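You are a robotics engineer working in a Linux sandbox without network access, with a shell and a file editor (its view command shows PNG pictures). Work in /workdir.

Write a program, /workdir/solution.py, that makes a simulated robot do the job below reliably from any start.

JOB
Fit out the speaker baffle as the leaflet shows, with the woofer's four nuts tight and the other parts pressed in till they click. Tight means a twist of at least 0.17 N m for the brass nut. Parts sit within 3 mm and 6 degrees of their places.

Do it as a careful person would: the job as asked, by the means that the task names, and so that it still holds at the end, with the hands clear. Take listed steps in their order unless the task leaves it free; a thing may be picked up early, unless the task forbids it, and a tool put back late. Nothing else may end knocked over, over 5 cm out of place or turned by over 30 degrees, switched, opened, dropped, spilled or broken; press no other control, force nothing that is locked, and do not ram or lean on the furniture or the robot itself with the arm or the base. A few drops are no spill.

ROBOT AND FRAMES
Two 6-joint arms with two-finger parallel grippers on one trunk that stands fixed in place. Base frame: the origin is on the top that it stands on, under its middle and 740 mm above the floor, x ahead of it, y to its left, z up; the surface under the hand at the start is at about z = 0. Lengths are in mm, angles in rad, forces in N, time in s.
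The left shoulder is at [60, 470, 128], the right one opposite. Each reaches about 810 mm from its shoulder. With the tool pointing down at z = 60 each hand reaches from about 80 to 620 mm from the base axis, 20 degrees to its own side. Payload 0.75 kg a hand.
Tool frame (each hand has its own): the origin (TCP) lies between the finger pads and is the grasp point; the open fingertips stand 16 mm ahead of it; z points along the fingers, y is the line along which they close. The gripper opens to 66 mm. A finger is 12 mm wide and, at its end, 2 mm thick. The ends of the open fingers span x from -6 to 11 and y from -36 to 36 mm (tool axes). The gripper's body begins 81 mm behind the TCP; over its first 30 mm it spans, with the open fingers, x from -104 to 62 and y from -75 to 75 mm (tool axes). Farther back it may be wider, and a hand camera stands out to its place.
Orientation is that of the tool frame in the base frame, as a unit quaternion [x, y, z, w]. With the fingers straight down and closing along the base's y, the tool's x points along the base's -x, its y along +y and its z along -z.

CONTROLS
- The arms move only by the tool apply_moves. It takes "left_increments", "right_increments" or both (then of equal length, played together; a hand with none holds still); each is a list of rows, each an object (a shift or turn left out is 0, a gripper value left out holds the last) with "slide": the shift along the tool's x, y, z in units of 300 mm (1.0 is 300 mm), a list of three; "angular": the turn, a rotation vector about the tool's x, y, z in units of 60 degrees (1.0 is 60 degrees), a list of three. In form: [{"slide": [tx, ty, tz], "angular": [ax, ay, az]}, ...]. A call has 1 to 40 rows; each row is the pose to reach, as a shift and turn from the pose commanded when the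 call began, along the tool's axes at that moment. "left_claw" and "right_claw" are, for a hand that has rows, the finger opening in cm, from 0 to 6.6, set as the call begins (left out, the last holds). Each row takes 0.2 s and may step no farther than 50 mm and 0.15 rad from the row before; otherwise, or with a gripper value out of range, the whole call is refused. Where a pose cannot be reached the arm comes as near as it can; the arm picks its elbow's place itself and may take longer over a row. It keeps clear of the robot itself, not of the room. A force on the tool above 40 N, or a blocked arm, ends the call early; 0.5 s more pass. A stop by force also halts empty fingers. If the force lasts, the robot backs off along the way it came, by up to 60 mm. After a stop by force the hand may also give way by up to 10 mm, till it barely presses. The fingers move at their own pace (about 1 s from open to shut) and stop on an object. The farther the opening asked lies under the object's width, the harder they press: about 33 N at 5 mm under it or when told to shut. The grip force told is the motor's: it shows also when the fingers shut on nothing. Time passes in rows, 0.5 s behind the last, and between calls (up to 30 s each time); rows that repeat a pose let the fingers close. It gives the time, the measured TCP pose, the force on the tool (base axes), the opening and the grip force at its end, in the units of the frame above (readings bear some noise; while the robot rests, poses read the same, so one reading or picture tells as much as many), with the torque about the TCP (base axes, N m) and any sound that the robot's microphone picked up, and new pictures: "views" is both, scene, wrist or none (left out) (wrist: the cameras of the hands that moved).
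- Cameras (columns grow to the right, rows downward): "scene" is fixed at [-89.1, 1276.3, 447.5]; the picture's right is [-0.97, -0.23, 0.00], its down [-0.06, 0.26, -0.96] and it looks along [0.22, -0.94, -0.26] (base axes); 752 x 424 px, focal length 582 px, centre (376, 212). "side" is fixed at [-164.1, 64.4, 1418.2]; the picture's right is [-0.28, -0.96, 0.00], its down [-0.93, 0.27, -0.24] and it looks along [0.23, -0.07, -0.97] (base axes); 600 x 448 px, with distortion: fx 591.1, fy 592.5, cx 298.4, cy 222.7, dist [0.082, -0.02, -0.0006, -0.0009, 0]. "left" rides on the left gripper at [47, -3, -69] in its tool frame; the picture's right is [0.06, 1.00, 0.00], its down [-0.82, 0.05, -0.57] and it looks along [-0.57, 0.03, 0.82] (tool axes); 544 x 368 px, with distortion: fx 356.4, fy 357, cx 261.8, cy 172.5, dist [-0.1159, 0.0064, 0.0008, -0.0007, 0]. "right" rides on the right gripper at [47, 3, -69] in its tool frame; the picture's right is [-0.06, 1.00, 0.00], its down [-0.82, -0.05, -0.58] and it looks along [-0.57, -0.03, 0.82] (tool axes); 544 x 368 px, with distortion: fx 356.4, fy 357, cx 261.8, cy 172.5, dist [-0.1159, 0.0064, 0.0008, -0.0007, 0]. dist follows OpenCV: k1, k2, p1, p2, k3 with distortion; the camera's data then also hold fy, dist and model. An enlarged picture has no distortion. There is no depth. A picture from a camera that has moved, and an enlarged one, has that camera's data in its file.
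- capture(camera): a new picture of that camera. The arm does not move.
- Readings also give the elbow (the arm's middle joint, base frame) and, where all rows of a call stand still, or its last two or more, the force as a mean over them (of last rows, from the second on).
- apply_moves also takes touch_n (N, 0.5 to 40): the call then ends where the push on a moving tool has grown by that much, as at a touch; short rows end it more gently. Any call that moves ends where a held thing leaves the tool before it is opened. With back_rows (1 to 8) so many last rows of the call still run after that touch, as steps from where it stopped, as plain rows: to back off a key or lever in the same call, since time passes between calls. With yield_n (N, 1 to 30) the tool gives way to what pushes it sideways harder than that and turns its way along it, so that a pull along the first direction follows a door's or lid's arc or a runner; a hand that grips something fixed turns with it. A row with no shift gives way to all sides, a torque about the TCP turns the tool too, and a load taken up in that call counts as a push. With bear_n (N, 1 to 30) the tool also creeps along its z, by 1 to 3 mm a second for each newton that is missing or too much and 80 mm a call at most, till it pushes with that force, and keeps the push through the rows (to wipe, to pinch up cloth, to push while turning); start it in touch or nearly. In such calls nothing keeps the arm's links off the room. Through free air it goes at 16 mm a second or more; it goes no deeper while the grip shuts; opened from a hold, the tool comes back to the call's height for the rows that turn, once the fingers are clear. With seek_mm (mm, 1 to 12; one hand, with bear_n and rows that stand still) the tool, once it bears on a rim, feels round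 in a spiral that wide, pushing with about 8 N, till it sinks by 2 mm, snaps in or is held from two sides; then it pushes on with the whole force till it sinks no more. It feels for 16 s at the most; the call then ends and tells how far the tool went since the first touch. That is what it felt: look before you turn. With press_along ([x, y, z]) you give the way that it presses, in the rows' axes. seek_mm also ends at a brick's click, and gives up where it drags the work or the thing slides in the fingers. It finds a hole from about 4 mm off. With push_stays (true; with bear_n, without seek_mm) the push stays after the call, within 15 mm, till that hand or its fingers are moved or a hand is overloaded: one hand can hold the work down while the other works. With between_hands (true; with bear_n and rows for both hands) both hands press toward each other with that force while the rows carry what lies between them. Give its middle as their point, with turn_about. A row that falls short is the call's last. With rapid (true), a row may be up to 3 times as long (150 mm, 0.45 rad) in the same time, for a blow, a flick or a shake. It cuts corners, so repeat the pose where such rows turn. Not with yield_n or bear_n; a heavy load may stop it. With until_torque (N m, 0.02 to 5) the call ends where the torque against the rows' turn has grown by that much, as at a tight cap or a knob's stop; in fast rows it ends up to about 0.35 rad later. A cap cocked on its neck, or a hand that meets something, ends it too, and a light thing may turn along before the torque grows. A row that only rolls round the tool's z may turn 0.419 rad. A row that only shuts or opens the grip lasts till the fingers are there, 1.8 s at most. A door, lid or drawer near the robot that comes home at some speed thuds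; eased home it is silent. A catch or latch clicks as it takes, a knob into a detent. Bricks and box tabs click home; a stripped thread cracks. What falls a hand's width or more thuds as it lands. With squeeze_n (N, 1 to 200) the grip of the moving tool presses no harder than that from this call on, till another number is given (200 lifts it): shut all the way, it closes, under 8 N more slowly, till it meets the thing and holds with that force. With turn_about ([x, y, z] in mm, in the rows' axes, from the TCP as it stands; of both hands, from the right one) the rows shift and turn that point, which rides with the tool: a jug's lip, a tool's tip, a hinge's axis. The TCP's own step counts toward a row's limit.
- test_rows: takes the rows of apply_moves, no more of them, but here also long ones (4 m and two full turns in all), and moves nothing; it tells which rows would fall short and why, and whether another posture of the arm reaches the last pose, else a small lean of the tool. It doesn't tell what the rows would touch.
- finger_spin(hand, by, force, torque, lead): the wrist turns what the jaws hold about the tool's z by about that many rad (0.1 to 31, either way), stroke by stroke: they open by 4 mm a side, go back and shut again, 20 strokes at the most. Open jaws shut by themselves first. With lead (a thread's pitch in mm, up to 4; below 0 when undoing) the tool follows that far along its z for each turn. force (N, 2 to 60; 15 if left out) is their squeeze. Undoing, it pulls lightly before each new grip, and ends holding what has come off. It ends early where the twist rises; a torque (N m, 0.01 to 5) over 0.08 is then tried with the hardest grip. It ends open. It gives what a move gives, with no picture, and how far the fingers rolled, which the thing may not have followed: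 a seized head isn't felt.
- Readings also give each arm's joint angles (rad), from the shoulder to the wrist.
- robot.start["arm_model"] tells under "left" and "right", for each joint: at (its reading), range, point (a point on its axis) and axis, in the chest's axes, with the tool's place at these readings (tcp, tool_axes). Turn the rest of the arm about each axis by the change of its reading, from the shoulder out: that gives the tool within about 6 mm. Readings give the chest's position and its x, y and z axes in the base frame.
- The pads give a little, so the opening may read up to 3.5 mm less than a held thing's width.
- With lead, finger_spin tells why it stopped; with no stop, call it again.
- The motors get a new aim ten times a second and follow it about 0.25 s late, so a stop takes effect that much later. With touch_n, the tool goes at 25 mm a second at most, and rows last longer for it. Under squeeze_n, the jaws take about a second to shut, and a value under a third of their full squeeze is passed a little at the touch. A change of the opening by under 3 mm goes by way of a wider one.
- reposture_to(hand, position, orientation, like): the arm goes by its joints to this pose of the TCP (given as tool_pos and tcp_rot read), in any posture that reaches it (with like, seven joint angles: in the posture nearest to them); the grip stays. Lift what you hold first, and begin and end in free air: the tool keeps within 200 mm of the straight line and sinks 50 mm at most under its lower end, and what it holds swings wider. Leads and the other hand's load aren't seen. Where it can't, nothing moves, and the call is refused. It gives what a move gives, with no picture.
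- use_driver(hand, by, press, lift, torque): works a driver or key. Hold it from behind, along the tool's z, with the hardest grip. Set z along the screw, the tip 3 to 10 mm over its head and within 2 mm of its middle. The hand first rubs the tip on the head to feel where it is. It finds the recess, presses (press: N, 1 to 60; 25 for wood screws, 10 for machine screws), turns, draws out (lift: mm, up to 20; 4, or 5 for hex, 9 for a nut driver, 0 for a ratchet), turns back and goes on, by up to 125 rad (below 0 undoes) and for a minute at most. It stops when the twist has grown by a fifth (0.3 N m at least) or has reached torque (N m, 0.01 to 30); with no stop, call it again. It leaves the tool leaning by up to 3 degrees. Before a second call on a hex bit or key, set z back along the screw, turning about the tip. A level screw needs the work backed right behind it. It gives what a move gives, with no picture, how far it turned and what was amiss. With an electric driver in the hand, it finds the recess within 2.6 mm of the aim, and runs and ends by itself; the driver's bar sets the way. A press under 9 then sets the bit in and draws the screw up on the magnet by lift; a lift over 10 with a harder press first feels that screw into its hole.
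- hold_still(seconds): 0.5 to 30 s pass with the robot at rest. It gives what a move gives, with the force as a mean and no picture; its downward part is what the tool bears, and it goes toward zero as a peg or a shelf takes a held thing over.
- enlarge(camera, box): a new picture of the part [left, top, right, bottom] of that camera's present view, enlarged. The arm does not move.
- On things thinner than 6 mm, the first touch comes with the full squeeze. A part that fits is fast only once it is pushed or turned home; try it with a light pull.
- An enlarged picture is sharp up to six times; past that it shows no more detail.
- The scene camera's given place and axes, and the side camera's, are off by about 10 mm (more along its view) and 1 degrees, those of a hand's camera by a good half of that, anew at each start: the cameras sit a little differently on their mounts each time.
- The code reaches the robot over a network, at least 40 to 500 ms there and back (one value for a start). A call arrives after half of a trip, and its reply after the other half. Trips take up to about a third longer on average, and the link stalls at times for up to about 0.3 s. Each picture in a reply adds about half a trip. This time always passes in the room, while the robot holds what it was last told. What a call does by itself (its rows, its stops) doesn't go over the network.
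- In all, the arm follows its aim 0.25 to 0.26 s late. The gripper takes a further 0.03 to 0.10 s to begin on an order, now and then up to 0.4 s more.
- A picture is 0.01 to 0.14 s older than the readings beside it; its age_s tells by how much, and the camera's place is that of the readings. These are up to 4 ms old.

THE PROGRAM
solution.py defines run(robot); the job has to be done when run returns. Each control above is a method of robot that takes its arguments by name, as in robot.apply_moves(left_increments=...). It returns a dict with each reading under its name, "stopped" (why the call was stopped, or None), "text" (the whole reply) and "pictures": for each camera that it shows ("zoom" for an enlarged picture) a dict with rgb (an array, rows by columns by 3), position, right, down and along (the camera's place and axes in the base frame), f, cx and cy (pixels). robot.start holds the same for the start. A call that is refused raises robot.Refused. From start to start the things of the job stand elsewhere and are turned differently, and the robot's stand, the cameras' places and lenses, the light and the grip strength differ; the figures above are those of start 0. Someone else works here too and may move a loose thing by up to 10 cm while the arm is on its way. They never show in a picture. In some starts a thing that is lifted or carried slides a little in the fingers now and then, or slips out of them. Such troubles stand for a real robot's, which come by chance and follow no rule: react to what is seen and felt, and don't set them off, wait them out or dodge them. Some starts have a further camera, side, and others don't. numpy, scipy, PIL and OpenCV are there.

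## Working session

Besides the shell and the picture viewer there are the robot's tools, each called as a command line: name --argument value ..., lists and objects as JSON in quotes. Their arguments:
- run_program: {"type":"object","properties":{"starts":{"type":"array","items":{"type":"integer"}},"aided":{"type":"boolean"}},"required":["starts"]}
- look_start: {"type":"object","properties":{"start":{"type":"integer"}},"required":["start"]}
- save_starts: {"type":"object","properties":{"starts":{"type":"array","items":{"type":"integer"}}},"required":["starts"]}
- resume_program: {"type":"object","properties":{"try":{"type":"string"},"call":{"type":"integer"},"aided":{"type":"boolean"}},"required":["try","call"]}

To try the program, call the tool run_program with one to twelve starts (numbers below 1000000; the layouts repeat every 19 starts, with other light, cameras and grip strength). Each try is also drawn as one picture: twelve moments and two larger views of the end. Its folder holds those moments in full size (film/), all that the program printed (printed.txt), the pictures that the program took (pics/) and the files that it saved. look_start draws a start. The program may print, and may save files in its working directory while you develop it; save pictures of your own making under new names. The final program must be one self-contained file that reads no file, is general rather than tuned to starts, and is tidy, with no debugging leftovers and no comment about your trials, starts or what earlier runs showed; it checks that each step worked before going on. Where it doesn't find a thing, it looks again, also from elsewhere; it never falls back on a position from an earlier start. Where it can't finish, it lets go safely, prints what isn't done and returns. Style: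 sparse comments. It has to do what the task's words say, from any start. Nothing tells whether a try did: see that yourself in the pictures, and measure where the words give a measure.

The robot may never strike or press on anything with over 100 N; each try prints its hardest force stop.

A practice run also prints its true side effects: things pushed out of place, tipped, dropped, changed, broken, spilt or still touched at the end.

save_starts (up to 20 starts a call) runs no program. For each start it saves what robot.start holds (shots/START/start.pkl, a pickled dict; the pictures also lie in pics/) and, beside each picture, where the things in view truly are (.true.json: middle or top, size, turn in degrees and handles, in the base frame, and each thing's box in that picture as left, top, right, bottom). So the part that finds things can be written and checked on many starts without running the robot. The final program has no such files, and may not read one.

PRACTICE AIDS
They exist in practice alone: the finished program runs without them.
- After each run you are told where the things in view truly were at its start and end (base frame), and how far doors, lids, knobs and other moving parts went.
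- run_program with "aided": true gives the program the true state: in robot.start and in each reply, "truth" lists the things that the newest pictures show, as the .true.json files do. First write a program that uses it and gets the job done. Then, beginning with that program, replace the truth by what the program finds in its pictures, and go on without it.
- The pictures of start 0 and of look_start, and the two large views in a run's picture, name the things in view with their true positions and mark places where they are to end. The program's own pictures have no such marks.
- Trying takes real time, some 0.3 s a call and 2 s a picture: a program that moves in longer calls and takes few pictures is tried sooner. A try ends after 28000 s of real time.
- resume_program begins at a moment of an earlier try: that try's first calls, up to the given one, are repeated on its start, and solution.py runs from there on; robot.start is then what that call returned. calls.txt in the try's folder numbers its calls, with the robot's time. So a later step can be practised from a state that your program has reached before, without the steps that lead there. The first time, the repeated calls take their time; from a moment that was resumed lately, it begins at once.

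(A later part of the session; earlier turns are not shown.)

```bash
cd /workdir; cat src/g_bench.py src/h_plan.py src/i_hands.py
```

```text
COMPASS = np.array([(math.cos(a), math.sin(a), 0) for a in np.arange(12) * math.pi / 6] + [(0, 0, 0)])


def attitudes(kind, fineness=5):
    """The orientations in which a part comes to rest."""
    step = min(15 * DEG, fineness / kind.size)
    for tilt in kind.rests:
        turns = [0] if tilt % 180 == 0 and not kind.period else np.arange(0, math.pi / 2 if kind is WOOFER else 2 * math.pi, step)
        yield from (spin(UP * turn) @ spin(EX * tilt * DEG) for turn in turns)


def resting(kind, R, x, y, ground):
    """The pose with that orientation whose middle lies over x, y."""
    middle = R[:, 2] * kind.height / 2
    return Pose(R, (x - middle[0], y - middle[1], ground - (kind.shape.points @ R[2]).min()))


def untwisted(kind, pose):
    """The same pose of a round part, with its y axis level."""
    if kind.period:
        return pose
    return Pose(spin(UP * math.atan2(pose.axis[1], pose.axis[0])) @ spin(EY * pose.tilt), pose.p)


class Bench:
    """What is known of the things on the bench."""

    def __init__(self, arms):
        self.parts, self.board, self.baffle, self.leaflet = [], None, None, None
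        self.fixtures, self.guards, self.tubs = Shape().rod(55, 0, 400, (-10, 0)), Shape(), Shape()
        for arm in arms:
            self.fixtures.rod(100, 0, 9, arm.linkage.shoulder[:2]).rod(65, 0, 170, arm.linkage.shoulder[:2])
            self.guards.rod(116, -50, 85, arm.linkage.shoulder[:2])
        for x in (-493, 493):
            self.tubs.block((92, 168), 0, 84, (x, 205)).block((80, 115), 84, 165, (x, 235))

    @property
    def things(self):
        return self.parts + [thing for thing in (self.baffle, self.board) if thing]

    @property
    def fitted(self):
        return [part for part in self.parts if part.seat]

    @property
    def assembly(self):
        return BAFFLE.alone + [(part.kind.shape, part.seat) for part in self.fitted if part.kind is not NUT]

    def loose(self, kind):
        return [part for part in self.parts if part.kind is kind and not part.seat]

    def carrier(self, slot):
        return next(thing for thing in self.fitted + [self.baffle] if thing.kind is slot.carrier)

    def move_baffle(self, pose):
        self.baffle.pose = pose
        for part in self.fitted:
            part.pose = pose @ part.seat

    def around(self, point, reach, skip=()):
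        return [thing for thing in self.things
                if thing not in skip and norm((thing.middle - point)[:2]) < thing.kind.radius + reach]

    def screens(self, point, skip):
        return [(thing.kind.shape, thing.pose) for thing in self.around(point, 200, [self.board, *skip])]

    def ground(self, point):
        """The height of the surface under a point."""
        plates = [(part, BOARD_TOP + PANEL) for part in self.fitted if part.kind in (WOOFER, CROSSOVER)]
        for thing, foot in plates + [(self.baffle, BOARD_TOP), (self.board, 0.0)]:
            box = thing.kind.shape.blocks[0]
            if (np.abs(thing.pose.inv() @ point)[:2] < box[3:5]).all():
                return foot + box[5]
        return 0.0

    def grounds(self, point, reach):
        return {self.ground(point + step * reach) for step in COMPASS}

    def lay_board(self, pose):
        """Until it is seen, the leaflet is taken to stand close behind the board."""
        self.board = Thing(BOARD, pose)
        self.leaflet = Thing(LEAFLET, pose @ Pose(spin(EX * -30 * DEG), (0, 150, 2)))

    def leeway(self, points):
        """Each point's gap from the walls, the tubs and the leaflet."""
        if not self.board:
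            return np.min([570 - np.abs(points[:, 1]), 430 + 0.57 * points[:, 2] - points[:, 0], points[:, 2] - 150], axis=0)
        local = self.board.pose.inv() @ points
        return np.min([750 - np.abs(local[:, 0]), self.tubs.distance(local),
                       LEAFLET.shape.distance(self.leaflet.pose.inv() @ points) - 3], axis=0)

    def room(self, points, skip=None):
        """The least gap between these points and anything else."""
        gaps = [points[:, 2].min(), self.fixtures.distance(points).min(), self.leeway(points).min()]
        for thing in self.around(points[0], 170, [skip]):
            gaps.append(thing.kind.shape.distance(thing.pose.inv() @ points).min())
        return min(gaps)

    def pinch(self, tool):
        """How far the gripper reaches into the space that the robot keeps free around its bases."""
        return -self.guards.distance(tool @ gripper_points(OPEN)).min()

    def clearance(self, arm, tool, opening=OPEN, skip=None):
        """The room that the hand has in that pose; below zero where it cannot be there."""
        if not arm.reaches(tool) or self.leeway(arm.linkage.links(arm.solve(tool))[0][None])[0] < 10:
            return -1
        return self.room(tool @ gripper_points(min(opening, OPEN)), skip)

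    def holds(self, points):
        """At which of these places a part may lie."""
        points = points * (1, 1, 0) + UP * 12
        x, y, _ = (self.board.pose.inv() @ points).T
        return (np.abs(x) < 600) & (y < 290) & (points[:, 0] > -40) & (self.leeway(points) > 4) & (self.fixtures.distance(points) > 8)

    def area(self, cell):
        grid = self.board.pose @ np.array(list(itertools.product(np.arange(-560, 561, cell), np.arange(-360, 241, cell), [12.0])))
        return grid[self.holds(grid)]

    def spots(self, thing):
        """Free, flat places where a part can be set down."""
        size = thing.kind.size
        for x, y, _ in self.area(20):
            grounds = self.grounds(vec(x, y, 0), size + 12)
            if grounds in ({0.0}, {BOARD_TOP}) and x > 90:
                spot = vec(x, y, min(grounds))
                if self.room(spot + COMPASS * (size + 25) + UP * 12, thing) > 2:
                    yield spot


Pick = namedtuple('Pick', 'cost arm grasp width lean')
Plan = namedtuple('Plan', 'cost arm grasp width goal final')


class Planner:
    """Chooses the arm and grasp for a part, and whether it goes straight to its slot or is first set down."""

    LEANS = (0, -12, 12, -24, 24, -40, 40, -50, 50, -65, 65, -90, 90, -128, 128, -140, 140, 180)

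    def __init__(self, bench, arms):
        self.bench, self.arms, self.failed = bench, arms, []

    def effort(self, arm, tool, opening, skip):
        """How awkward that pose of the tool is."""
        if tool.axis[2] > -0.45 or (room := self.bench.clearance(arm, tool, opening, skip)) < 0.5:
            return math.inf
        pinch = self.bench.pinch(tool)
        if pinch > 14 or self.bench.clearance(arm, tool.shifted(UP * 15 - tool.axis * 35), opening, skip) < 0.5:
            return math.inf
        q, leeway = arm.solve(tool), self.bench.leeway(tool @ gripper_points(min(opening, OPEN))).min()
        repeats = sum(norm(tool.minus(other) * (1, 1, 1, 60, 60, 60)) < 25 for other in self.failed)
        return (3 / min(room, 8) + max(pinch, 0) / 3 + max(20 - leeway, 0) / 15 + 1.5 * repeats
                + 0.2 * abs(q[5]) + 0.3 * abs(q[3]) + 0.45 / (q[2] - arm.linkage.crank) ** 2)

    def grasp(self, part, turn, lean):
        """The tool's pose in the part's frame."""
        kind, R = part.kind, aim(turn * DEG, lean * DEG)
        if abs(lean) <= 24:
            bite = min(kind.height - kind.tips - abs(lean) * 0.1, 24) / 2
            return Pose(R, UP * (kind.tips + abs(lean) * 0.1 + bite) - R @ vec(2, 0, TIP - bite))
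        grasp = Pose(R, UP * (kind.height * 1.2 + kind.tips) / 2.2 - R @ vec(3, 0, TIP - min(kind.height * 0.35, 9)))
        lowest = (part.pose @ grasp @ finger_points(0, 1, [0]))[:, 2].min()
        return grasp.shifted(part.pose.R[2] * max(0, part.bounds(0)[:, 2].min() + 2 - lowest))

    def picks(self, part):
        """The best pick of each family that leads to the same choice of placings."""
        best = {}
        for (turn, width), lean in itertools.product(part.kind.grips, self.LEANS):
            grasp = self.grasp(part, turn, lean)
            tool = part.pose @ grasp
            if abs(tool.R[2, 1]) > (0.55 if abs(lean) <= 24 else 0.12) or (width == 12 and abs(lean) > 12):
                continue
            for arm in self.arms:
                cost = self.effort(arm, tool, width + 14, part) + min(abs(lean), 36) / 15 + (width == 40) + abs(tool.R[2, 1])
                family = arm, lean, round(turn % ((part.kind.period or DEG) / DEG))
                if cost < best.get(family, (math.inf,))[0]:
                    best[family] = Pick(cost, arm, grasp, width, lean)
        return sorted(best.values(), key=lambda pick: pick.cost)

    def placing(self, pick, part, goals, frame=None):
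        """The best of these goals for a part held so; they are final if they are given in a carrier's frame."""
        efforts = [self.effort(pick.arm, (frame or Pose()) @ goal @ pick.grasp, pick.width + 10, part) for goal in goals]
        return Plan(pick.cost + min(efforts), pick.arm, pick.grasp, pick.width, goals[np.argmin(efforts)], frame is not None)

    def fitting(self, pick, part, slot):
        turns = np.arange(0, 2 * math.pi - 0.01, part.kind.period or 15 * DEG)
        return self.placing(pick, part, [slot.place @ flat(0, 0, 0, turn) for turn in turns], self.bench.carrier(slot).pose)

    def direct(self, part, slot, picks):
        plans = [self.fitting(pick, part, slot) for pick in picks if abs(pick.lean) <= (12 if part.kind is NUT else 24)]
        return min((plan for plan in plans if plan.cost < math.inf), key=lambda plan: plan.cost, default=None)

    def plan(self, part, slot):
        picks = self.picks(part)
        direct = self.direct(part, slot, picks)
        if direct and direct.cost < 4.5:
            return direct
        ease = {arm: min(self.fitting(Pick(abs(lean) / 15, arm, self.grasp(part, turn, lean), width, lean), part, slot).cost
                         for turn, width in part.kind.grips[:2] for lean in ((0,) if part.kind is NUT else (0, -12, 12)))
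                for arm in self.arms}
        finisher = min(ease, key=ease.get)
        relay = self.relay(part, picks, finisher, self.bench.carrier(slot).pose @ slot.place.p)
        if direct and (not relay or direct.cost < relay.cost + ease[finisher]):
            return direct
        if not relay:
            raise Setback('there is no way to grasp the %s' % part.kind.name)
        return relay

    def relay(self, part, picks, finisher, target):
        """Stands the part up, or else lays it down, within reach of the arm that is to fit it."""
        kind = part.kind

        def span(arm, spot):
            return norm((spot - arm.linkage.shoulder)[:2])

        spots = [spot for spot in self.bench.spots(part) if 220 < span(finisher, spot) < 540]
        spots.sort(key=lambda spot: norm(spot - part.middle) + 0.7 * norm(spot - target) + 2 * max(0, spot[0] - target[0] + 60)
                   + 3 * max(0, span(finisher, spot) - 480))
        for standing in (True, False):
            plans = []
            for pick in [pick for pick in picks if (abs(pick.lean) <= 50) == standing][:4]:
                tipped = np.eye(3) if standing else spin(pick.grasp.R[:, 1] * -np.sign(pick.lean) * math.pi / 2)
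                for rank, spot in enumerate([spot for spot in spots if 200 < span(pick.arm, spot) < 550][:120:8]):
                    goals = [resting(kind, spin(UP * yaw) @ tipped, *spot) for yaw in np.arange(12) * 30 * DEG]
                    goals = [goal for goal in goals if standing or self.raisable(pick.arm, part, goal)]
                    if goals:
                        plan = self.placing(pick, part, goals)
                        plans.append(plan._replace(cost=plan.cost + 0.1 * rank))
                        if plan.cost < pick.cost + 1.4:
                            break
            if plans and min(plan.cost for plan in plans) < math.inf:
                return min(plans, key=lambda plan: plan.cost)
        return None

    def raisable(self, arm, part, pose):
        """Whether a part laid down like this can be stood up from there."""
        laid = Thing(part.kind, untwisted(part.kind, pose))
        tools = [(laid.pose @ self.grasp(laid, turn, -50), width) for turn, width in part.kind.grips]
        return any(abs(tool.R[2, 1]) < 0.12 and self.effort(arm, tool, width + 14, part) < 3.5 for tool, width in tools)

    def touch(self, part, point, opening):
        """The arm and the upright pose that best bring the fingertips to a point of a fitted part."""
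        turns = np.arange(0, 2 * math.pi - 0.01, math.pi if part.kind.period else 15 * DEG)
        tools = [part.pose @ Pose(aim(turn), point - aim(turn) @ vec(4, 0, TIP)) for turn in turns]
        choices = [(self.effort(arm, tool, opening, part), arm, tool) for arm in self.arms for tool in tools]
        cost, arm, tool = min(choices, key=lambda choice: choice[0])
        if cost == math.inf:
            raise Setback('the %s is out of reach' % part.kind.name)
        return arm, tool


Shot = namedtuple('Shot', 'arm q picture')


class Hands:
    """Brings one hand at a time over the bench, to work or to look."""

    def __init__(self, arms, bench):
        self.arms, self.bench, self.out = arms, bench, list(arms)

    def travel(self, arm, goal, **args):
        """Goes there by the straightest and lowest way that has room."""
        step = goal.minus(arm.tool)
        if norm(step[:2]) < 25 and norm(step[3:]) < 0.2:
            return arm.line(goal, rest=2, **args)
        best, path = -math.inf, None
        for bow, level in itertools.product((0, 70, -70, 140), range(85 if self.bench.parts else 165, 246, 40)):
            with contextlib.suppress(Setback):
                up, across, down = arm.crossing(goal, level, bow)
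                room = min(self.bench.room(arm.tool_at(q) @ arm.bulk(), arm.load) for q in across)
                if room > best + 2:
                    best, path = room, up + across + down
            if best > 14:
                break
        if best < 0:
            raise Setback('the %s hand has no way there' % arm.side)
        arm.follow(path, rest=2, **args)

    def park(self, arm):
        self.travel(arm, Pose(aim(0, 20 * DEG), arm.linkage.shoulder * (1, 0.93, 0) + (210, 0, 250)), claw=OPEN)
        self.out.remove(arm)

    def go(self, arm, goal, **args):
        for other in [other for other in self.out if other is not arm]:
            self.park(other)
        self.out = [arm]
        self.travel(arm, goal, **args)

    def shoot(self, arm, tools):
        """Takes a picture from each pose, the nearest first."""
        tools, shots = list(tools), []
        while tools:
            tool = min(tools, key=lambda tool: np.abs((arm.solve(tool) - arm.q) * (1.5, 1, 1, 1, 1, 1)).max())
            tools.remove(tool)
            with contextlib.suppress(Setback):
                self.go(arm, tool, claw=OPEN)
                shots.append(Shot(arm, arm.q, arm.picture()))
        return shots

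    def stations(self, arm, heights):
        """Poses from which the hand's camera looks down on the bench."""
        for heading, radius, roll, lean, z in itertools.product(
                np.arange(-135, 136, 15) * DEG, range(140, 541, 80), (0, 90, -90, 150, -150), (10, 28), heights):
            R = aim(heading + roll * DEG, lean * DEG)
            eye = arm.linkage.shoulder * (1, 1, 0) + (radius * math.cos(heading), radius * math.sin(heading), z)
            tool = Pose(R, eye - R @ arm.eye.p)
            if eye[0] > 60 and self.bench.clearance(arm, tool) > 25:
                yield tool

    def coverage(self, points, times, heights):
        """For each arm, poses that together show each point so many times."""
        choices, seen, ease = [], [], []
        for arm in self.arms:
            view = arm.view(arm.lens, opening=OPEN)
            view.blind = cv2.dilate(view.blind, np.ones((41, 41)))
            for tool in self.stations(arm, heights):
                view.pose = tool @ arm.eye
                rays = view.pose.p - points
                choices.append((arm, tool))
                seen.append(view.sees(view.pixels(points), 22) & (np.hypot(*rays[:, :2].T) < 0.8 * rays[:, 2]))
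                ease.append(1 / (1 + 0.25 * abs(arm.solve(tool)[5])))
        seen, ease, need = np.array(seen, np.float32), np.array(ease), np.full(len(points), float(times))
        chosen = {arm: [] for arm in self.arms}
        while (gain := seen @ need ** 2 * ease).max() > 0.012 * len(points):
            arm, tool = choices[gain.argmax()]
            chosen[arm].append(tool)
            need = np.maximum(need - seen[gain.argmax()], 0)
            ease *= [other is not arm or norm(pose.minus(tool) * (1, 1, 1, 60, 60, 60)) > 70 for other, pose in choices]
        return chosen

    def circle(self, arm, point):
        """Four poses that show the point from postures as unlike as can be."""
        tools = [arm.viewpoint(point, aim(yaw * DEG, lean * DEG), distance)
                 for yaw, lean, distance in itertools.product(range(0, 360, 30), (-25, -5, 15, 35), (240, 320, 400))]
        postures = [(tool, arm.solve(tool)) for tool in tools if arm.lowest(tool) > 125 and self.bench.clearance(arm, tool) > 30]
        postures = sorted([p for p in postures if abs(p[1][5]) < 2.2], key=lambda p: norm(p[0].p - point))[:60]
        chosen = sorted(postures, key=lambda p: norm(p[1] - arm.q))[:1]
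        for _ in range(3 if chosen else 0):
            chosen.append(max(postures, key=lambda p: min(norm((p[1] - q) * (2, 2, 2, 1, 1, 0.5)) for _, q in chosen)))
        return [tool for tool, _ in chosen]

    def outlook(self, arm, thing, like=None, slant=20 * DEG):
        """The best pose for a close look at a part; like is the orientation to keep near."""
        distance = 125 + 1.5 * thing.kind.size
        choices = [aim(yaw * DEG, lean * DEG) for yaw, lean in itertools.product(range(-180, 180, 20), range(-36, 37, 12))]
        found = []
        for R, far in itertools.product(choices + ([] if like is None else [like]), (0, 70)):
            tool = arm.viewpoint(thing.middle, R, distance + far, 12 * DEG)
            steep = angle_between(tool @ arm.eye.p - thing.middle, UP)
            if steep < 50 * DEG and arm.reaches(tool):
                turn = abs(arm.solve(tool)[5]) * 0.2 if like is None else norm(rotvec_of(R @ like.T)) * 0.5
                found.append((abs(steep - slant) + turn + far / 100, tool))
        tools = (tool for _, tool in sorted(found, key=lambda f: f[0]))
        return next((tool for tool in tools if self.bench.clearance(arm, tool) > 12 and self.bench.pinch(tool) < -8), None)
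```

```bash
cd /workdir; cat src/j_scout.py; cat exp/dev_run.py exp/dev_tail.py; ls runs/012_start20 runs/012_start20/* | head -40
```

```text
def distinct(poses, count, angle=0.3):
    """The first few poses that are turned unlike each other."""
    chosen = []
    for pose in poses:
        if len(chosen) < count and all(norm(pose.minus(other)[3:]) > angle for other in chosen):
            chosen.append(pose)
    return chosen


class Mosaic:
    """Views of the bench laid over each other, without the things that are known."""

    CELL, HALF = 3, 210

    def __init__(self, views, bench):
        self.views, self.centre = views, bench.board.pose.p + UP * 22
        steps = np.arange(-self.HALF, self.HALF + 1) * self.CELL
        self.grid = self.centre + np.stack(np.broadcast_arrays(steps, steps[:, None], 0), -1)
        self.allowed = bench.holds(self.grid.reshape(-1, 3)).reshape(self.grid.shape[:2])
        self.layers, self.masks = [], []
        for view in views:
            colours, seen = view.plan(np.log(view.rgb.astype(np.float32) + 12), self.centre, self.HALF, self.CELL)
            slant = np.linalg.norm((self.grid - view.pose.p)[..., :2], axis=2) / (view.pose.p[2] - 22)
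            seen = cv2.erode(np.float32(seen & (slant < 1.2) & self.allowed), np.ones((3, 3)))
            free = np.dstack([seen] * 3)
            usual = cv2.blur(colours * free, (45, 45)) / (cv2.blur(free, (45, 45)) + 1e-4)
            gx, gy = cv2.Sobel(colours, -1, 1, 0) / 8, cv2.Sobel(colours, -1, 0, 1) / 8
            scale = (gx * gx + gy * gy).sum(2) + 0.015
            layer = np.dstack([colours - usual, (gy * gy - gx * gx).sum(2) / scale, -2 * (gx * gy).sum(2) / scale, seen])
            self.layers.append((seen > 0, (layer * np.exp(-2 * slant ** 2)[..., None])[seen > 0].astype(np.float16)))
            self.masks.append(np.uint8(seen))
        for x, y, r, z0, z1 in bench.fixtures.rods:
            self.hide(np.vstack([vec(x, y, z) + COMPASS * (r + 5) for z in (z0, min(z1, 170))]))
        for box in bench.tubs.blocks:
            self.hide(bench.board.pose @ np.array(list(itertools.product(*zip(box[:3], box[3:])))))
        self.hide(bench.leaflet.pose @ np.array([(x, -4, z) for x in (-214, 214) for z in (0, 200)]))

    def hide(self, points):
        for view, mask in zip(self.views, self.masks):
            hull = cv2.convexHull((cast(points, view.pose.p, self.centre) / self.CELL + self.HALF).round().astype(np.int32))
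            cv2.fillConvexPoly(mask, hull, 0)
            cv2.polylines(mask, [hull], True, 0, 3)

    def leads(self, kind):
        """Places that have that kind's colour and outline; the likeliest first."""
        total = np.zeros((*self.allowed.shape, 6), np.float32)
        for (seen, layer), mask in zip(self.layers, self.masks):
            total[seen] += layer * mask[seen][:, None]
        mean = total[..., :5] / (total[..., 5:] + 0.1)
        size, ridges, score = kind.size / self.CELL, cv2.GaussianBlur(mean[..., 3:], (0, 0), 0.6), 0
        for R in attitudes(kind):
            stencil = stencil_of(kind.rough, resting(kind, R, 0, 0, 0), vec(1, 2, 3000), UP * 22, round(size * 1.3) + 2, self.CELL)
            score = np.maximum(score, sum(cv2.filter2D(ridges[..., i], -1, stencil[..., i]) for i in (0, 1)) / -stencil[..., 2].sum())
        score *= np.clip(cv2.GaussianBlur(mean[..., :3] @ np.float32(kind.tint), (0, 0), size * 0.3) + 0.4, 0, 1) * self.allowed
        peaks = np.argwhere((score == cv2.dilate(score, np.ones((round(size + 5) | 1,) * 2))) & (score > 0.02))
        return sorted(((self.grid[y, x], score[y, x] * 0.15) for y, x in peaks), key=lambda lead: -lead[1])


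class Scout:
    """Finds the things on the bench with the hands' cameras."""

    FACE = np.array([(x, y, PANEL) for x in range(-150, 151, 20) for y in range(-85, 86, 17) if math.hypot(x + 82, y) > 56])
    PLAINEST_FIRST = (WOOFER, CROSSOVER, LARGE_COIL, SMALL_COIL, TWEETER, NUT, LARGE_CAPACITOR, RESISTOR, SMALL_CAPACITOR, PORT)

    def __init__(self, hands):
        self.hands, self.arms, self.bench = hands, hands.arms, hands.bench
        self.false_leads, self.dropped = [], False

    def spot_baffle(self, view, near=None):
        """The baffle's pose as this view shows it, or None."""
        centre = (near @ (UP * PANEL)) if near else view.ground(view.centre - (0, 50), BOARD_TOP + PANEL)[0]
        yaws = near.yaw + np.arange(-9, 10, 3) * DEG if near else np.arange(0, 360, 4) * DEG
        poses = slide([view], BAFFLE, [flat(*centre[:2], BOARD_TOP, yaw) for yaw in yaws], centre, 120 if near else 260, 4)
        fits = [view.fit(self.bench.assembly, pose, (16, 10, 6, 4, 3), trust_of(25, 4)) for pose in poses[:4]]
        fit = max(fits, key=merit)
        red, green, blue = view.colours(fit.pose @ self.FACE).T
        tan = (red - blue > 0.4) & (red > green) & (red - green < 0.55)
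        return fit if fit.share > 0.55 and fit.count > 160 and tan.sum() > max(15, len(tan) / 4) else None

    def find_baffle(self):
        shots = [Shot(arm, arm.q, arm.picture()) for arm in self.arms]
        strip = np.array(list(itertools.product(range(160, 441, 20), range(-400, 401, 20), [BOARD_TOP + PANEL])))
        for heights in ((380, 330), (300,), ()):
            fits = [fit for arm, q, picture in shots if (fit := self.spot_baffle(arm.view(picture, q)))]
            if fits:
                pose = max(fits, key=merit).pose
                self.bench.baffle = Thing(BAFFLE, flat(*pose.p[:2], BOARD_TOP, pose.yaw))
                self.bench.lay_board(flat(*pose.p[:2], 0, -math.pi / 2))
                return
            if heights:
                shots = [shot for arm, tools in self.hands.coverage(strip, 1, heights).items() for shot in self.hands.shoot(arm, tools)]
        raise Setback('the baffle was not found')

    def find_baffle_again(self):
        baffle = self.bench.baffle
        for arm in sorted(self.arms, key=lambda arm: arm not in self.hands.out):
            for tool in self.hands.circle(arm, baffle.pose @ (UP * PANEL)):
                for _, q, picture in self.hands.shoot(arm, [tool]):
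                    view = arm.view(picture, q)
                    if fit := self.spot_baffle(view, baffle.pose) or self.spot_baffle(view):
                        x, y, _ = view.ground(view.pixels(fit.pose.p), BOARD_TOP)[0]
                        log(' baffle again', vec(x, y, BOARD_TOP) - baffle.pose.p, fit.share, fit.count, truth(baffle))
                        return self.bench.move_baffle(flat(x, y, BOARD_TOP, fit.pose.yaw))

    def place_of(self, thing, views, reach):
        """The pose of the board or the leaflet, from a guess."""
        poses = [thing.pose.nudged(vec(0, 0, 0, 0, 0, turn * DEG)) for turn in np.arange(-12, 12.1, 1.5)]
        pose = slide(views, thing.kind, poses, thing.pose.p + UP * 6, reach, 4)[0]
        others = [(BAFFLE.shape, self.bench.baffle.pose)]
        for spans in ((10, 6), (5, 4)):
            fits = [view.fit(thing.kind.alone, pose, spans, trust_of((4, 4, 1), (0.1, 0.1, 0.5)), others) for view in views]
            pose = consensus(pose, fits, trust_of((5, 5, 0.001), (0.001, 0.001, 1)))
        log(thing.kind.name, pose.p, pose.yaw / DEG, sum(fit.share * fit.count for fit in fits) / sum(fit.count for fit in fits))
        return pose if sum((fit.share - 0.45) * fit.count for fit in fits) > 0 else thing.pose

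    def match(self, views, kind, point):
        """The part of that kind that best explains the views near a point, and how well."""
        cage = point + COMPASS * (kind.size * 0.7 + 8)
        views = sorted(views, key=lambda view: norm((view.pose.p - point) * (1.6, 1.6, 1)) / (view.sees(view.pixels(cage)).mean() + 0.01) ** 2)
        views = [view for view in views[:3] if view.sees(view.pixels(cage)).mean() > 0.6]
        if not views:
            return None, 0
        poses = [resting(kind, R, *point[:2], self.bench.ground(point)) for R in attitudes(kind) if R[2, 2] > -0.5]
        poses = slide(views, kind, poses, poses[0] @ (UP * kind.height / 2), 14 + kind.size / 2, 1.5 if kind.size < 40 else 2.5)
        best, others = (None, 0, -math.inf), self.bench.screens(point, [])
        for pose in distinct(poses, 7):
            fits = [view.fit([(kind.rough, Pose())], pose, (6, 4, 3), trust_of(4, 4), others) for view in views]
            share = sum(fit.share * fit.count for fit in fits) / max(sum(fit.count for fit in fits), 1)
            if (total := sum(merit(fit) for fit in fits)) > best[2]:
                best = Thing(kind, consensus(pose, fits, trust_of((9, 9, 0.5), (0.3, 0.3, 5)))), share, total
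        return best[:2]

    def recognise(self, view, part, reach):
        """The fit of a part near where it is thought to be, whichever way it lies."""
        kind, middle = part.kind, part.middle
        heights = np.array([self.bench.ground(middle + step * (kind.size + 6)) for step in COMPASS])
        turns = list(attitudes(kind, 2.5)) if kind.size < 40 else [spin(UP * (part.pose.yaw + turn * DEG)) for turn in range(-6, 7, 3)]
        families = [([resting(kind, R, *middle[:2], ground) for R in turns], 0.4, 1.0) for ground in set(heights)]
        if np.ptp(heights) and kind.size < 40:
            ledge = unit(np.cross(heights @ COMPASS, UP))
            families.append(([resting(kind, spin(ledge * lean * DEG) @ R, *middle[:2], heights.min())
                              for R in turns if R[2, 2] > 0.9 for lean in range(12, 37, 6)], 3, 0.9))
        others, rated = self.bench.screens(middle, [part]), []
        for poses, play, odds in families:
            for pose in distinct(slide([view], kind, poses, middle, reach, max(0.8, kind.size / 40)), 10, 0.3 if odds == 1 else 0.08):
                fit = view.fit(kind.alone, pose, (12, 8, 5, 4), trust_of((6, 6, 0.7), (play, play, 8)), others)
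                sunk = -BOARD.shape.distance(self.bench.board.pose.inv() @ fit.pose @ kind.shape.points).min()
                rated.append((merit(fit) * odds * (1 if pose.tilt < 1 else 0.85) * (1 if sunk < 3 else 0.5), fit))
        fit = max(rated, key=lambda r: r[0])[1]
        log(' recognise', kind.name, 'moved', Thing(kind, fit.pose).middle - middle, 'foot', fit.pose.p, 'tilt', fit.pose.tilt / DEG, fit.share, fit.count)
        draw(view, [(kind.alone, fit.pose, others)], 'see' + kind.name)
        return fit

    def missing(self):
        wanted = [slot.kind for slot in STEPS]
        for part in self.bench.parts:
            wanted.remove(part.kind)
        return wanted

    def identify(self, views, kinds, doubt=0.0):
        """Adds the parts of these kinds that the views show."""
        bench, mosaic = self.bench, Mosaic(views, self.bench)
        for thing in bench.parts + ([] if self.dropped else [bench.baffle]):
            mosaic.hide(thing.pose @ thing.kind.shape.points)
        for kind in [kind for kind in self.PLAINEST_FIRST if kind in kinds]:
            found = []
            for point, score in mosaic.leads(kind)[:kinds.count(kind) + (2 if kind.size > 40 else 6 if kind is PORT else 4)]:
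                part, share = self.match(views, kind, point)
                if part and share > 0.38:
                    x, y, _ = bench.board.pose.inv() @ part.middle
                    on_label = x < -290 and abs(y + 113) < 9
                    misled = sum(other is kind and norm(place - part.middle) < 20 for other, place in self.false_leads)
                    found.append((share + 1.5 * score - 0.2 * (on_label and kind is RESISTOR) - 0.25 * misled, part))
            log(' candidates', kind.name, [(round(m, 2), p.middle.round().tolist(), round(p.pose.tilt / DEG)) for m, p in sorted(found, key=lambda f: -f[0])][:kinds.count(kind) + 2])
            for rating, part in sorted(found, key=lambda f: -f[0]):
                apart = all(other.kind.shape.distance(other.pose.inv() @ part.middle[None])[0] > 3 for other in bench.things)
                if rating > 0.6 + doubt and apart and kind in self.missing():
                    bench.parts.append(part)
                    mosaic.hide(part.pose @ kind.shape.points)

    def sweep(self, points, heights):
        poses = self.hands.coverage(points, 2, heights)
        arms = sorted(self.arms, key=lambda arm: arm not in self.hands.out)
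        return [arm.view(picture, q) for arm in arms for _, q, picture in self.hands.shoot(arm, poses[arm])]

    def find_again(self, part):
        """Forgets a part that is not where it should be, and looks around that place."""
        self.bench.parts.remove(part)
        self.false_leads.append((part.kind, part.middle))
        area = self.bench.area(14)
        near = area[np.linalg.norm((area - part.middle)[:, :2], axis=1) < 125]
        if len(near) and (views := self.sweep(near, (300, 340))):
            self.identify(views, [part.kind], 0.1)

    def find_rest(self, heights):
        """Looks over the whole bench anew."""
        views = self.sweep(self.bench.area(20), heights)
        self.bench.parts = self.bench.fitted
        self.identify(views, self.missing())

    def survey(self):
        """Calibrates the arms on the baffle and finds the things."""
        self.find_baffle()
        baffle, shots, sights = self.bench.baffle, [], []
        for arm, tools in self.hands.coverage(self.bench.area(20), 2, (380, 320)).items():
            own = self.hands.shoot(arm, tools + self.hands.circle(arm, baffle.pose @ vec(-10, 0, PANEL)))
            arm.find_fingers([shot.picture for shot in own] + [arm.lens])
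            for _, q, picture in own:
                view = arm.view(picture, q)
                if view.sees(view.pixels(baffle.pose @ self.FACE)).mean() > 0.35 and (fit := self.spot_baffle(view, baffle.pose)):
                    sights.append(sight_of(arm, q, view, fit))
            shots += own
        log('sights', [s.arm.side[0] for s in sights], 'shots', [s.arm.side[0] for s in shots])
        if any(sum(sight.arm is arm for sight in sights) < 2 for arm in self.arms):
            raise Setback('the baffle was seen too seldom')
        baffle.pose = calibrate(self.arms, sights, baffle.pose)
        views = [arm.view(picture, q) for arm, q, picture in shots]
        self.bench.lay_board(self.place_of(self.bench.board, views, 140))
        self.bench.leaflet.pose = self.place_of(self.bench.leaflet, views, 80)
        self.identify(views, self.missing())

_SPY = [None]
def truth(thing):
    c = [t for t in _SPY[0].truth if NAMES.get(t['name']) is thing.kind]
    t = min(c, key=lambda t: norm(thing.middle - t['centre'])) if c else None
    return t and 'T%s tilt %s yaw %s' % ([round(x) for x in t['centre']], t['tilt'], round(t['yaw']))
def last_text(): return txt(next(r for n, k, r in _REC[::-1] if 'time' in r))
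def felt(arm):
    r = next(r for n, k, r in _REC[::-1] if 'time' in r)
    return 'F%s Mz %.2f w %.1f/%.0f t %.0f %s' % (np.array(r[arm.side + '_contact_force']), r[arm.side + '_moment'][2], arm.opening, r[arm.side + '_finger_force'], r['time'], txt(r).replace('\n', ' ')[:200])
def survey_report(job):
    T = all_truth(); out = []
    _VIEWS.append({'survey': len(_REC), 'errors': {a.side: a.errors for a in job.hands.arms}, 'baffle': (job.bench.baffle.pose.R, job.bench.baffle.pose.p), 'board': (job.bench.board.pose.R, job.bench.board.pose.p)})
    for a in job.hands.arms: log(a.side, a.errors[:3], a.errors[3:11] / DEG, a.errors[11:14], a.errors[14:] / DEG)
    for p in job.bench.things:
        e = min([norm((p.middle - t['centre'])[:2]) for t in T if NAMES[t['name']] is p.kind] or [-1])
        if e > 8: out.append((p.kind.name, round(e)))
    return 'off', out
_run = run
def run(robot):
    _SPY[0] = Spy(robot)
    try: _run(_SPY[0]); log('END', now())
    except Exception:
        import traceback; log(traceback.format_exc()); print(traceback.format_exc())
    dump()

# ---------------- dev harness ----------------
import pickle, time as _time
np.set_printoptions(precision=1, suppress=True, linewidth=170)
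_LOG = open('out.txt', 'w'); _REC = []; _TRUTH = {}
def log(*a): _LOG.write(' '.join(('%.2f' % x) if isinstance(x, float) else str(x) for x in a) + '\n'); _LOG.flush()
def dump(): pickle.dump(_REC, open('log.pkl', 'wb'))
class Spy:
    def __init__(s, robot): s._r = robot; s.start = robot.start; s.Refused = robot.Refused; s.truth = list(robot.start.get('truth') or []); s.rec('start', {}, robot.start)
    def rec(s, n, k, r):
        q = dict(r)
        if r.get('pictures'):
            q['pictures'] = {c: dict(p, rgb=cv2.imencode('.png', p['rgb'])[1]) for c, p in r['pictures'].items()}
            s.truth = r.get('truth') or []
        _REC.append((n, {a: b for a, b in k.items()}, q))
    def __getattr__(s, n):
        def f(**k):
            r = getattr(s._r, n)(**k); s.rec(n, k, r); return r
        return f
def draw(view, items, name):
    im = view.rgb[:, :, ::-1].astype(np.uint8).copy(); m = view.blind > 0; im[m] = im[m] // 2 + np.uint8([50, 0, 50])
    for k, (pieces, pose, others) in enumerate(items):
        for x, y in view.edges(pieces, pose, others)[1]: cv2.circle(im, (int(x * 8), int(y * 8)), 7, [(0, 0, 255), (0, 255, 0), (255, 0, 255), (255, 255, 0)][k % 4], -1, cv2.LINE_AA, 3)
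    cv2.imwrite('o_%03d_%s.jpg' % (len(_REC), name.replace(' ', '_')), im)

_VIEWS = []
def trace(arm, view, q): view.rgb is arm.lens["rgb"] or _VIEWS.append(dict(i=len(_REC) - 1, side=arm.side, q=q, R=view.pose.R, p=view.pose.p, errors=arm.errors.copy(), opening=arm.opening, load=arm.load and arm.load.kind.name))
def now(): return next(r['time'] for n, k, r in _REC[::-1] if 'time' in r)
def dump(): pickle.dump(_REC, open('log.pkl', 'wb')); pickle.dump(_VIEWS, open('views.pkl', 'wb'))
def txt(r): return ' | '.join(l for l in r['text'].split('\n') if not l.startswith(('left', 'right', 'chest', 'time', 'truth', 'stops so far'))).replace('; the commanded pose is now the measured one', ';=')[:300]
runs/012_start20/calls.txt
runs/012_start20/film.png
runs/012_start20/log.pkl
runs/012_start20/o_070_seewoofer.jpg
runs/012_start20/o_072_hoverwoofer.jpg
runs/012_start20/o_074_prewoofer.jpg
runs/012_start20/o_079_seewoofer.jpg
runs/012_start20/o_094_seewoofer.jpg
runs/012_start20/o_096_hoverwoofer.jpg
runs/012_start20/o_098_prewoofer.jpg
runs/012_start20/o_106_hoverwoofer.jpg
runs/012_start20/o_124_hoverwoofer.jpg
runs/012_start20/o_124_reviewwoofer.jpg
runs/012_start20/o_126_seebrass_nut.jpg
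runs/012_start20/o_128_prebrass_nut.jpg
runs/012_start20/o_141_seebrass_nut.jpg
runs/012_start20/o_143_prebrass_nut.jpg
runs/012_start20/o_156_seebrass_nut.jpg
runs/012_start20/o_158_prebrass_nut.jpg
runs/012_start20/o_164_hoverbrass_nut.jpg
runs/012_start20/o_166_hoverbrass_nut.jpg
runs/012_start20/o_178_hoverbrass_nut.jpg
runs/012_start20/o_178_reviewbrass_nut.jpg
runs/012_start20/o_180_hoverbrass_nut.jpg
runs/012_start20/o_180_reviewbrass_nut.jpg
runs/012_start20/o_201_hoverbrass_nut.jpg
runs/012_start20/o_201_reviewbrass_nut.jpg
runs/012_start20/o_207_hoverbrass_nut.jpg
runs/012_start20/o_207_reviewbrass_nut.jpg
runs/012_start20/o_217_seebrass_nut.jpg
runs/012_start20/o_219_prebrass_nut.jpg
runs/012_start20/o_229_seebrass_nut.jpg
runs/012_start20/o_242_seebrass_nut.jpg
runs/012_start20/o_244_prebrass_nut.jpg
runs/012_start20/o_255_seebrass_nut.jpg
runs/012_start20/o_257_prebrass_nut.jpg
runs/012_start20/o_262_hoverbrass_nut.jpg
runs/012_start20/o_264_hoverbrass_nut.jpg
runs/012_start20/o_273_hoverbrass_nut.jpg
runs/012_start20/o_273_reviewbrass_nut.jpg
```

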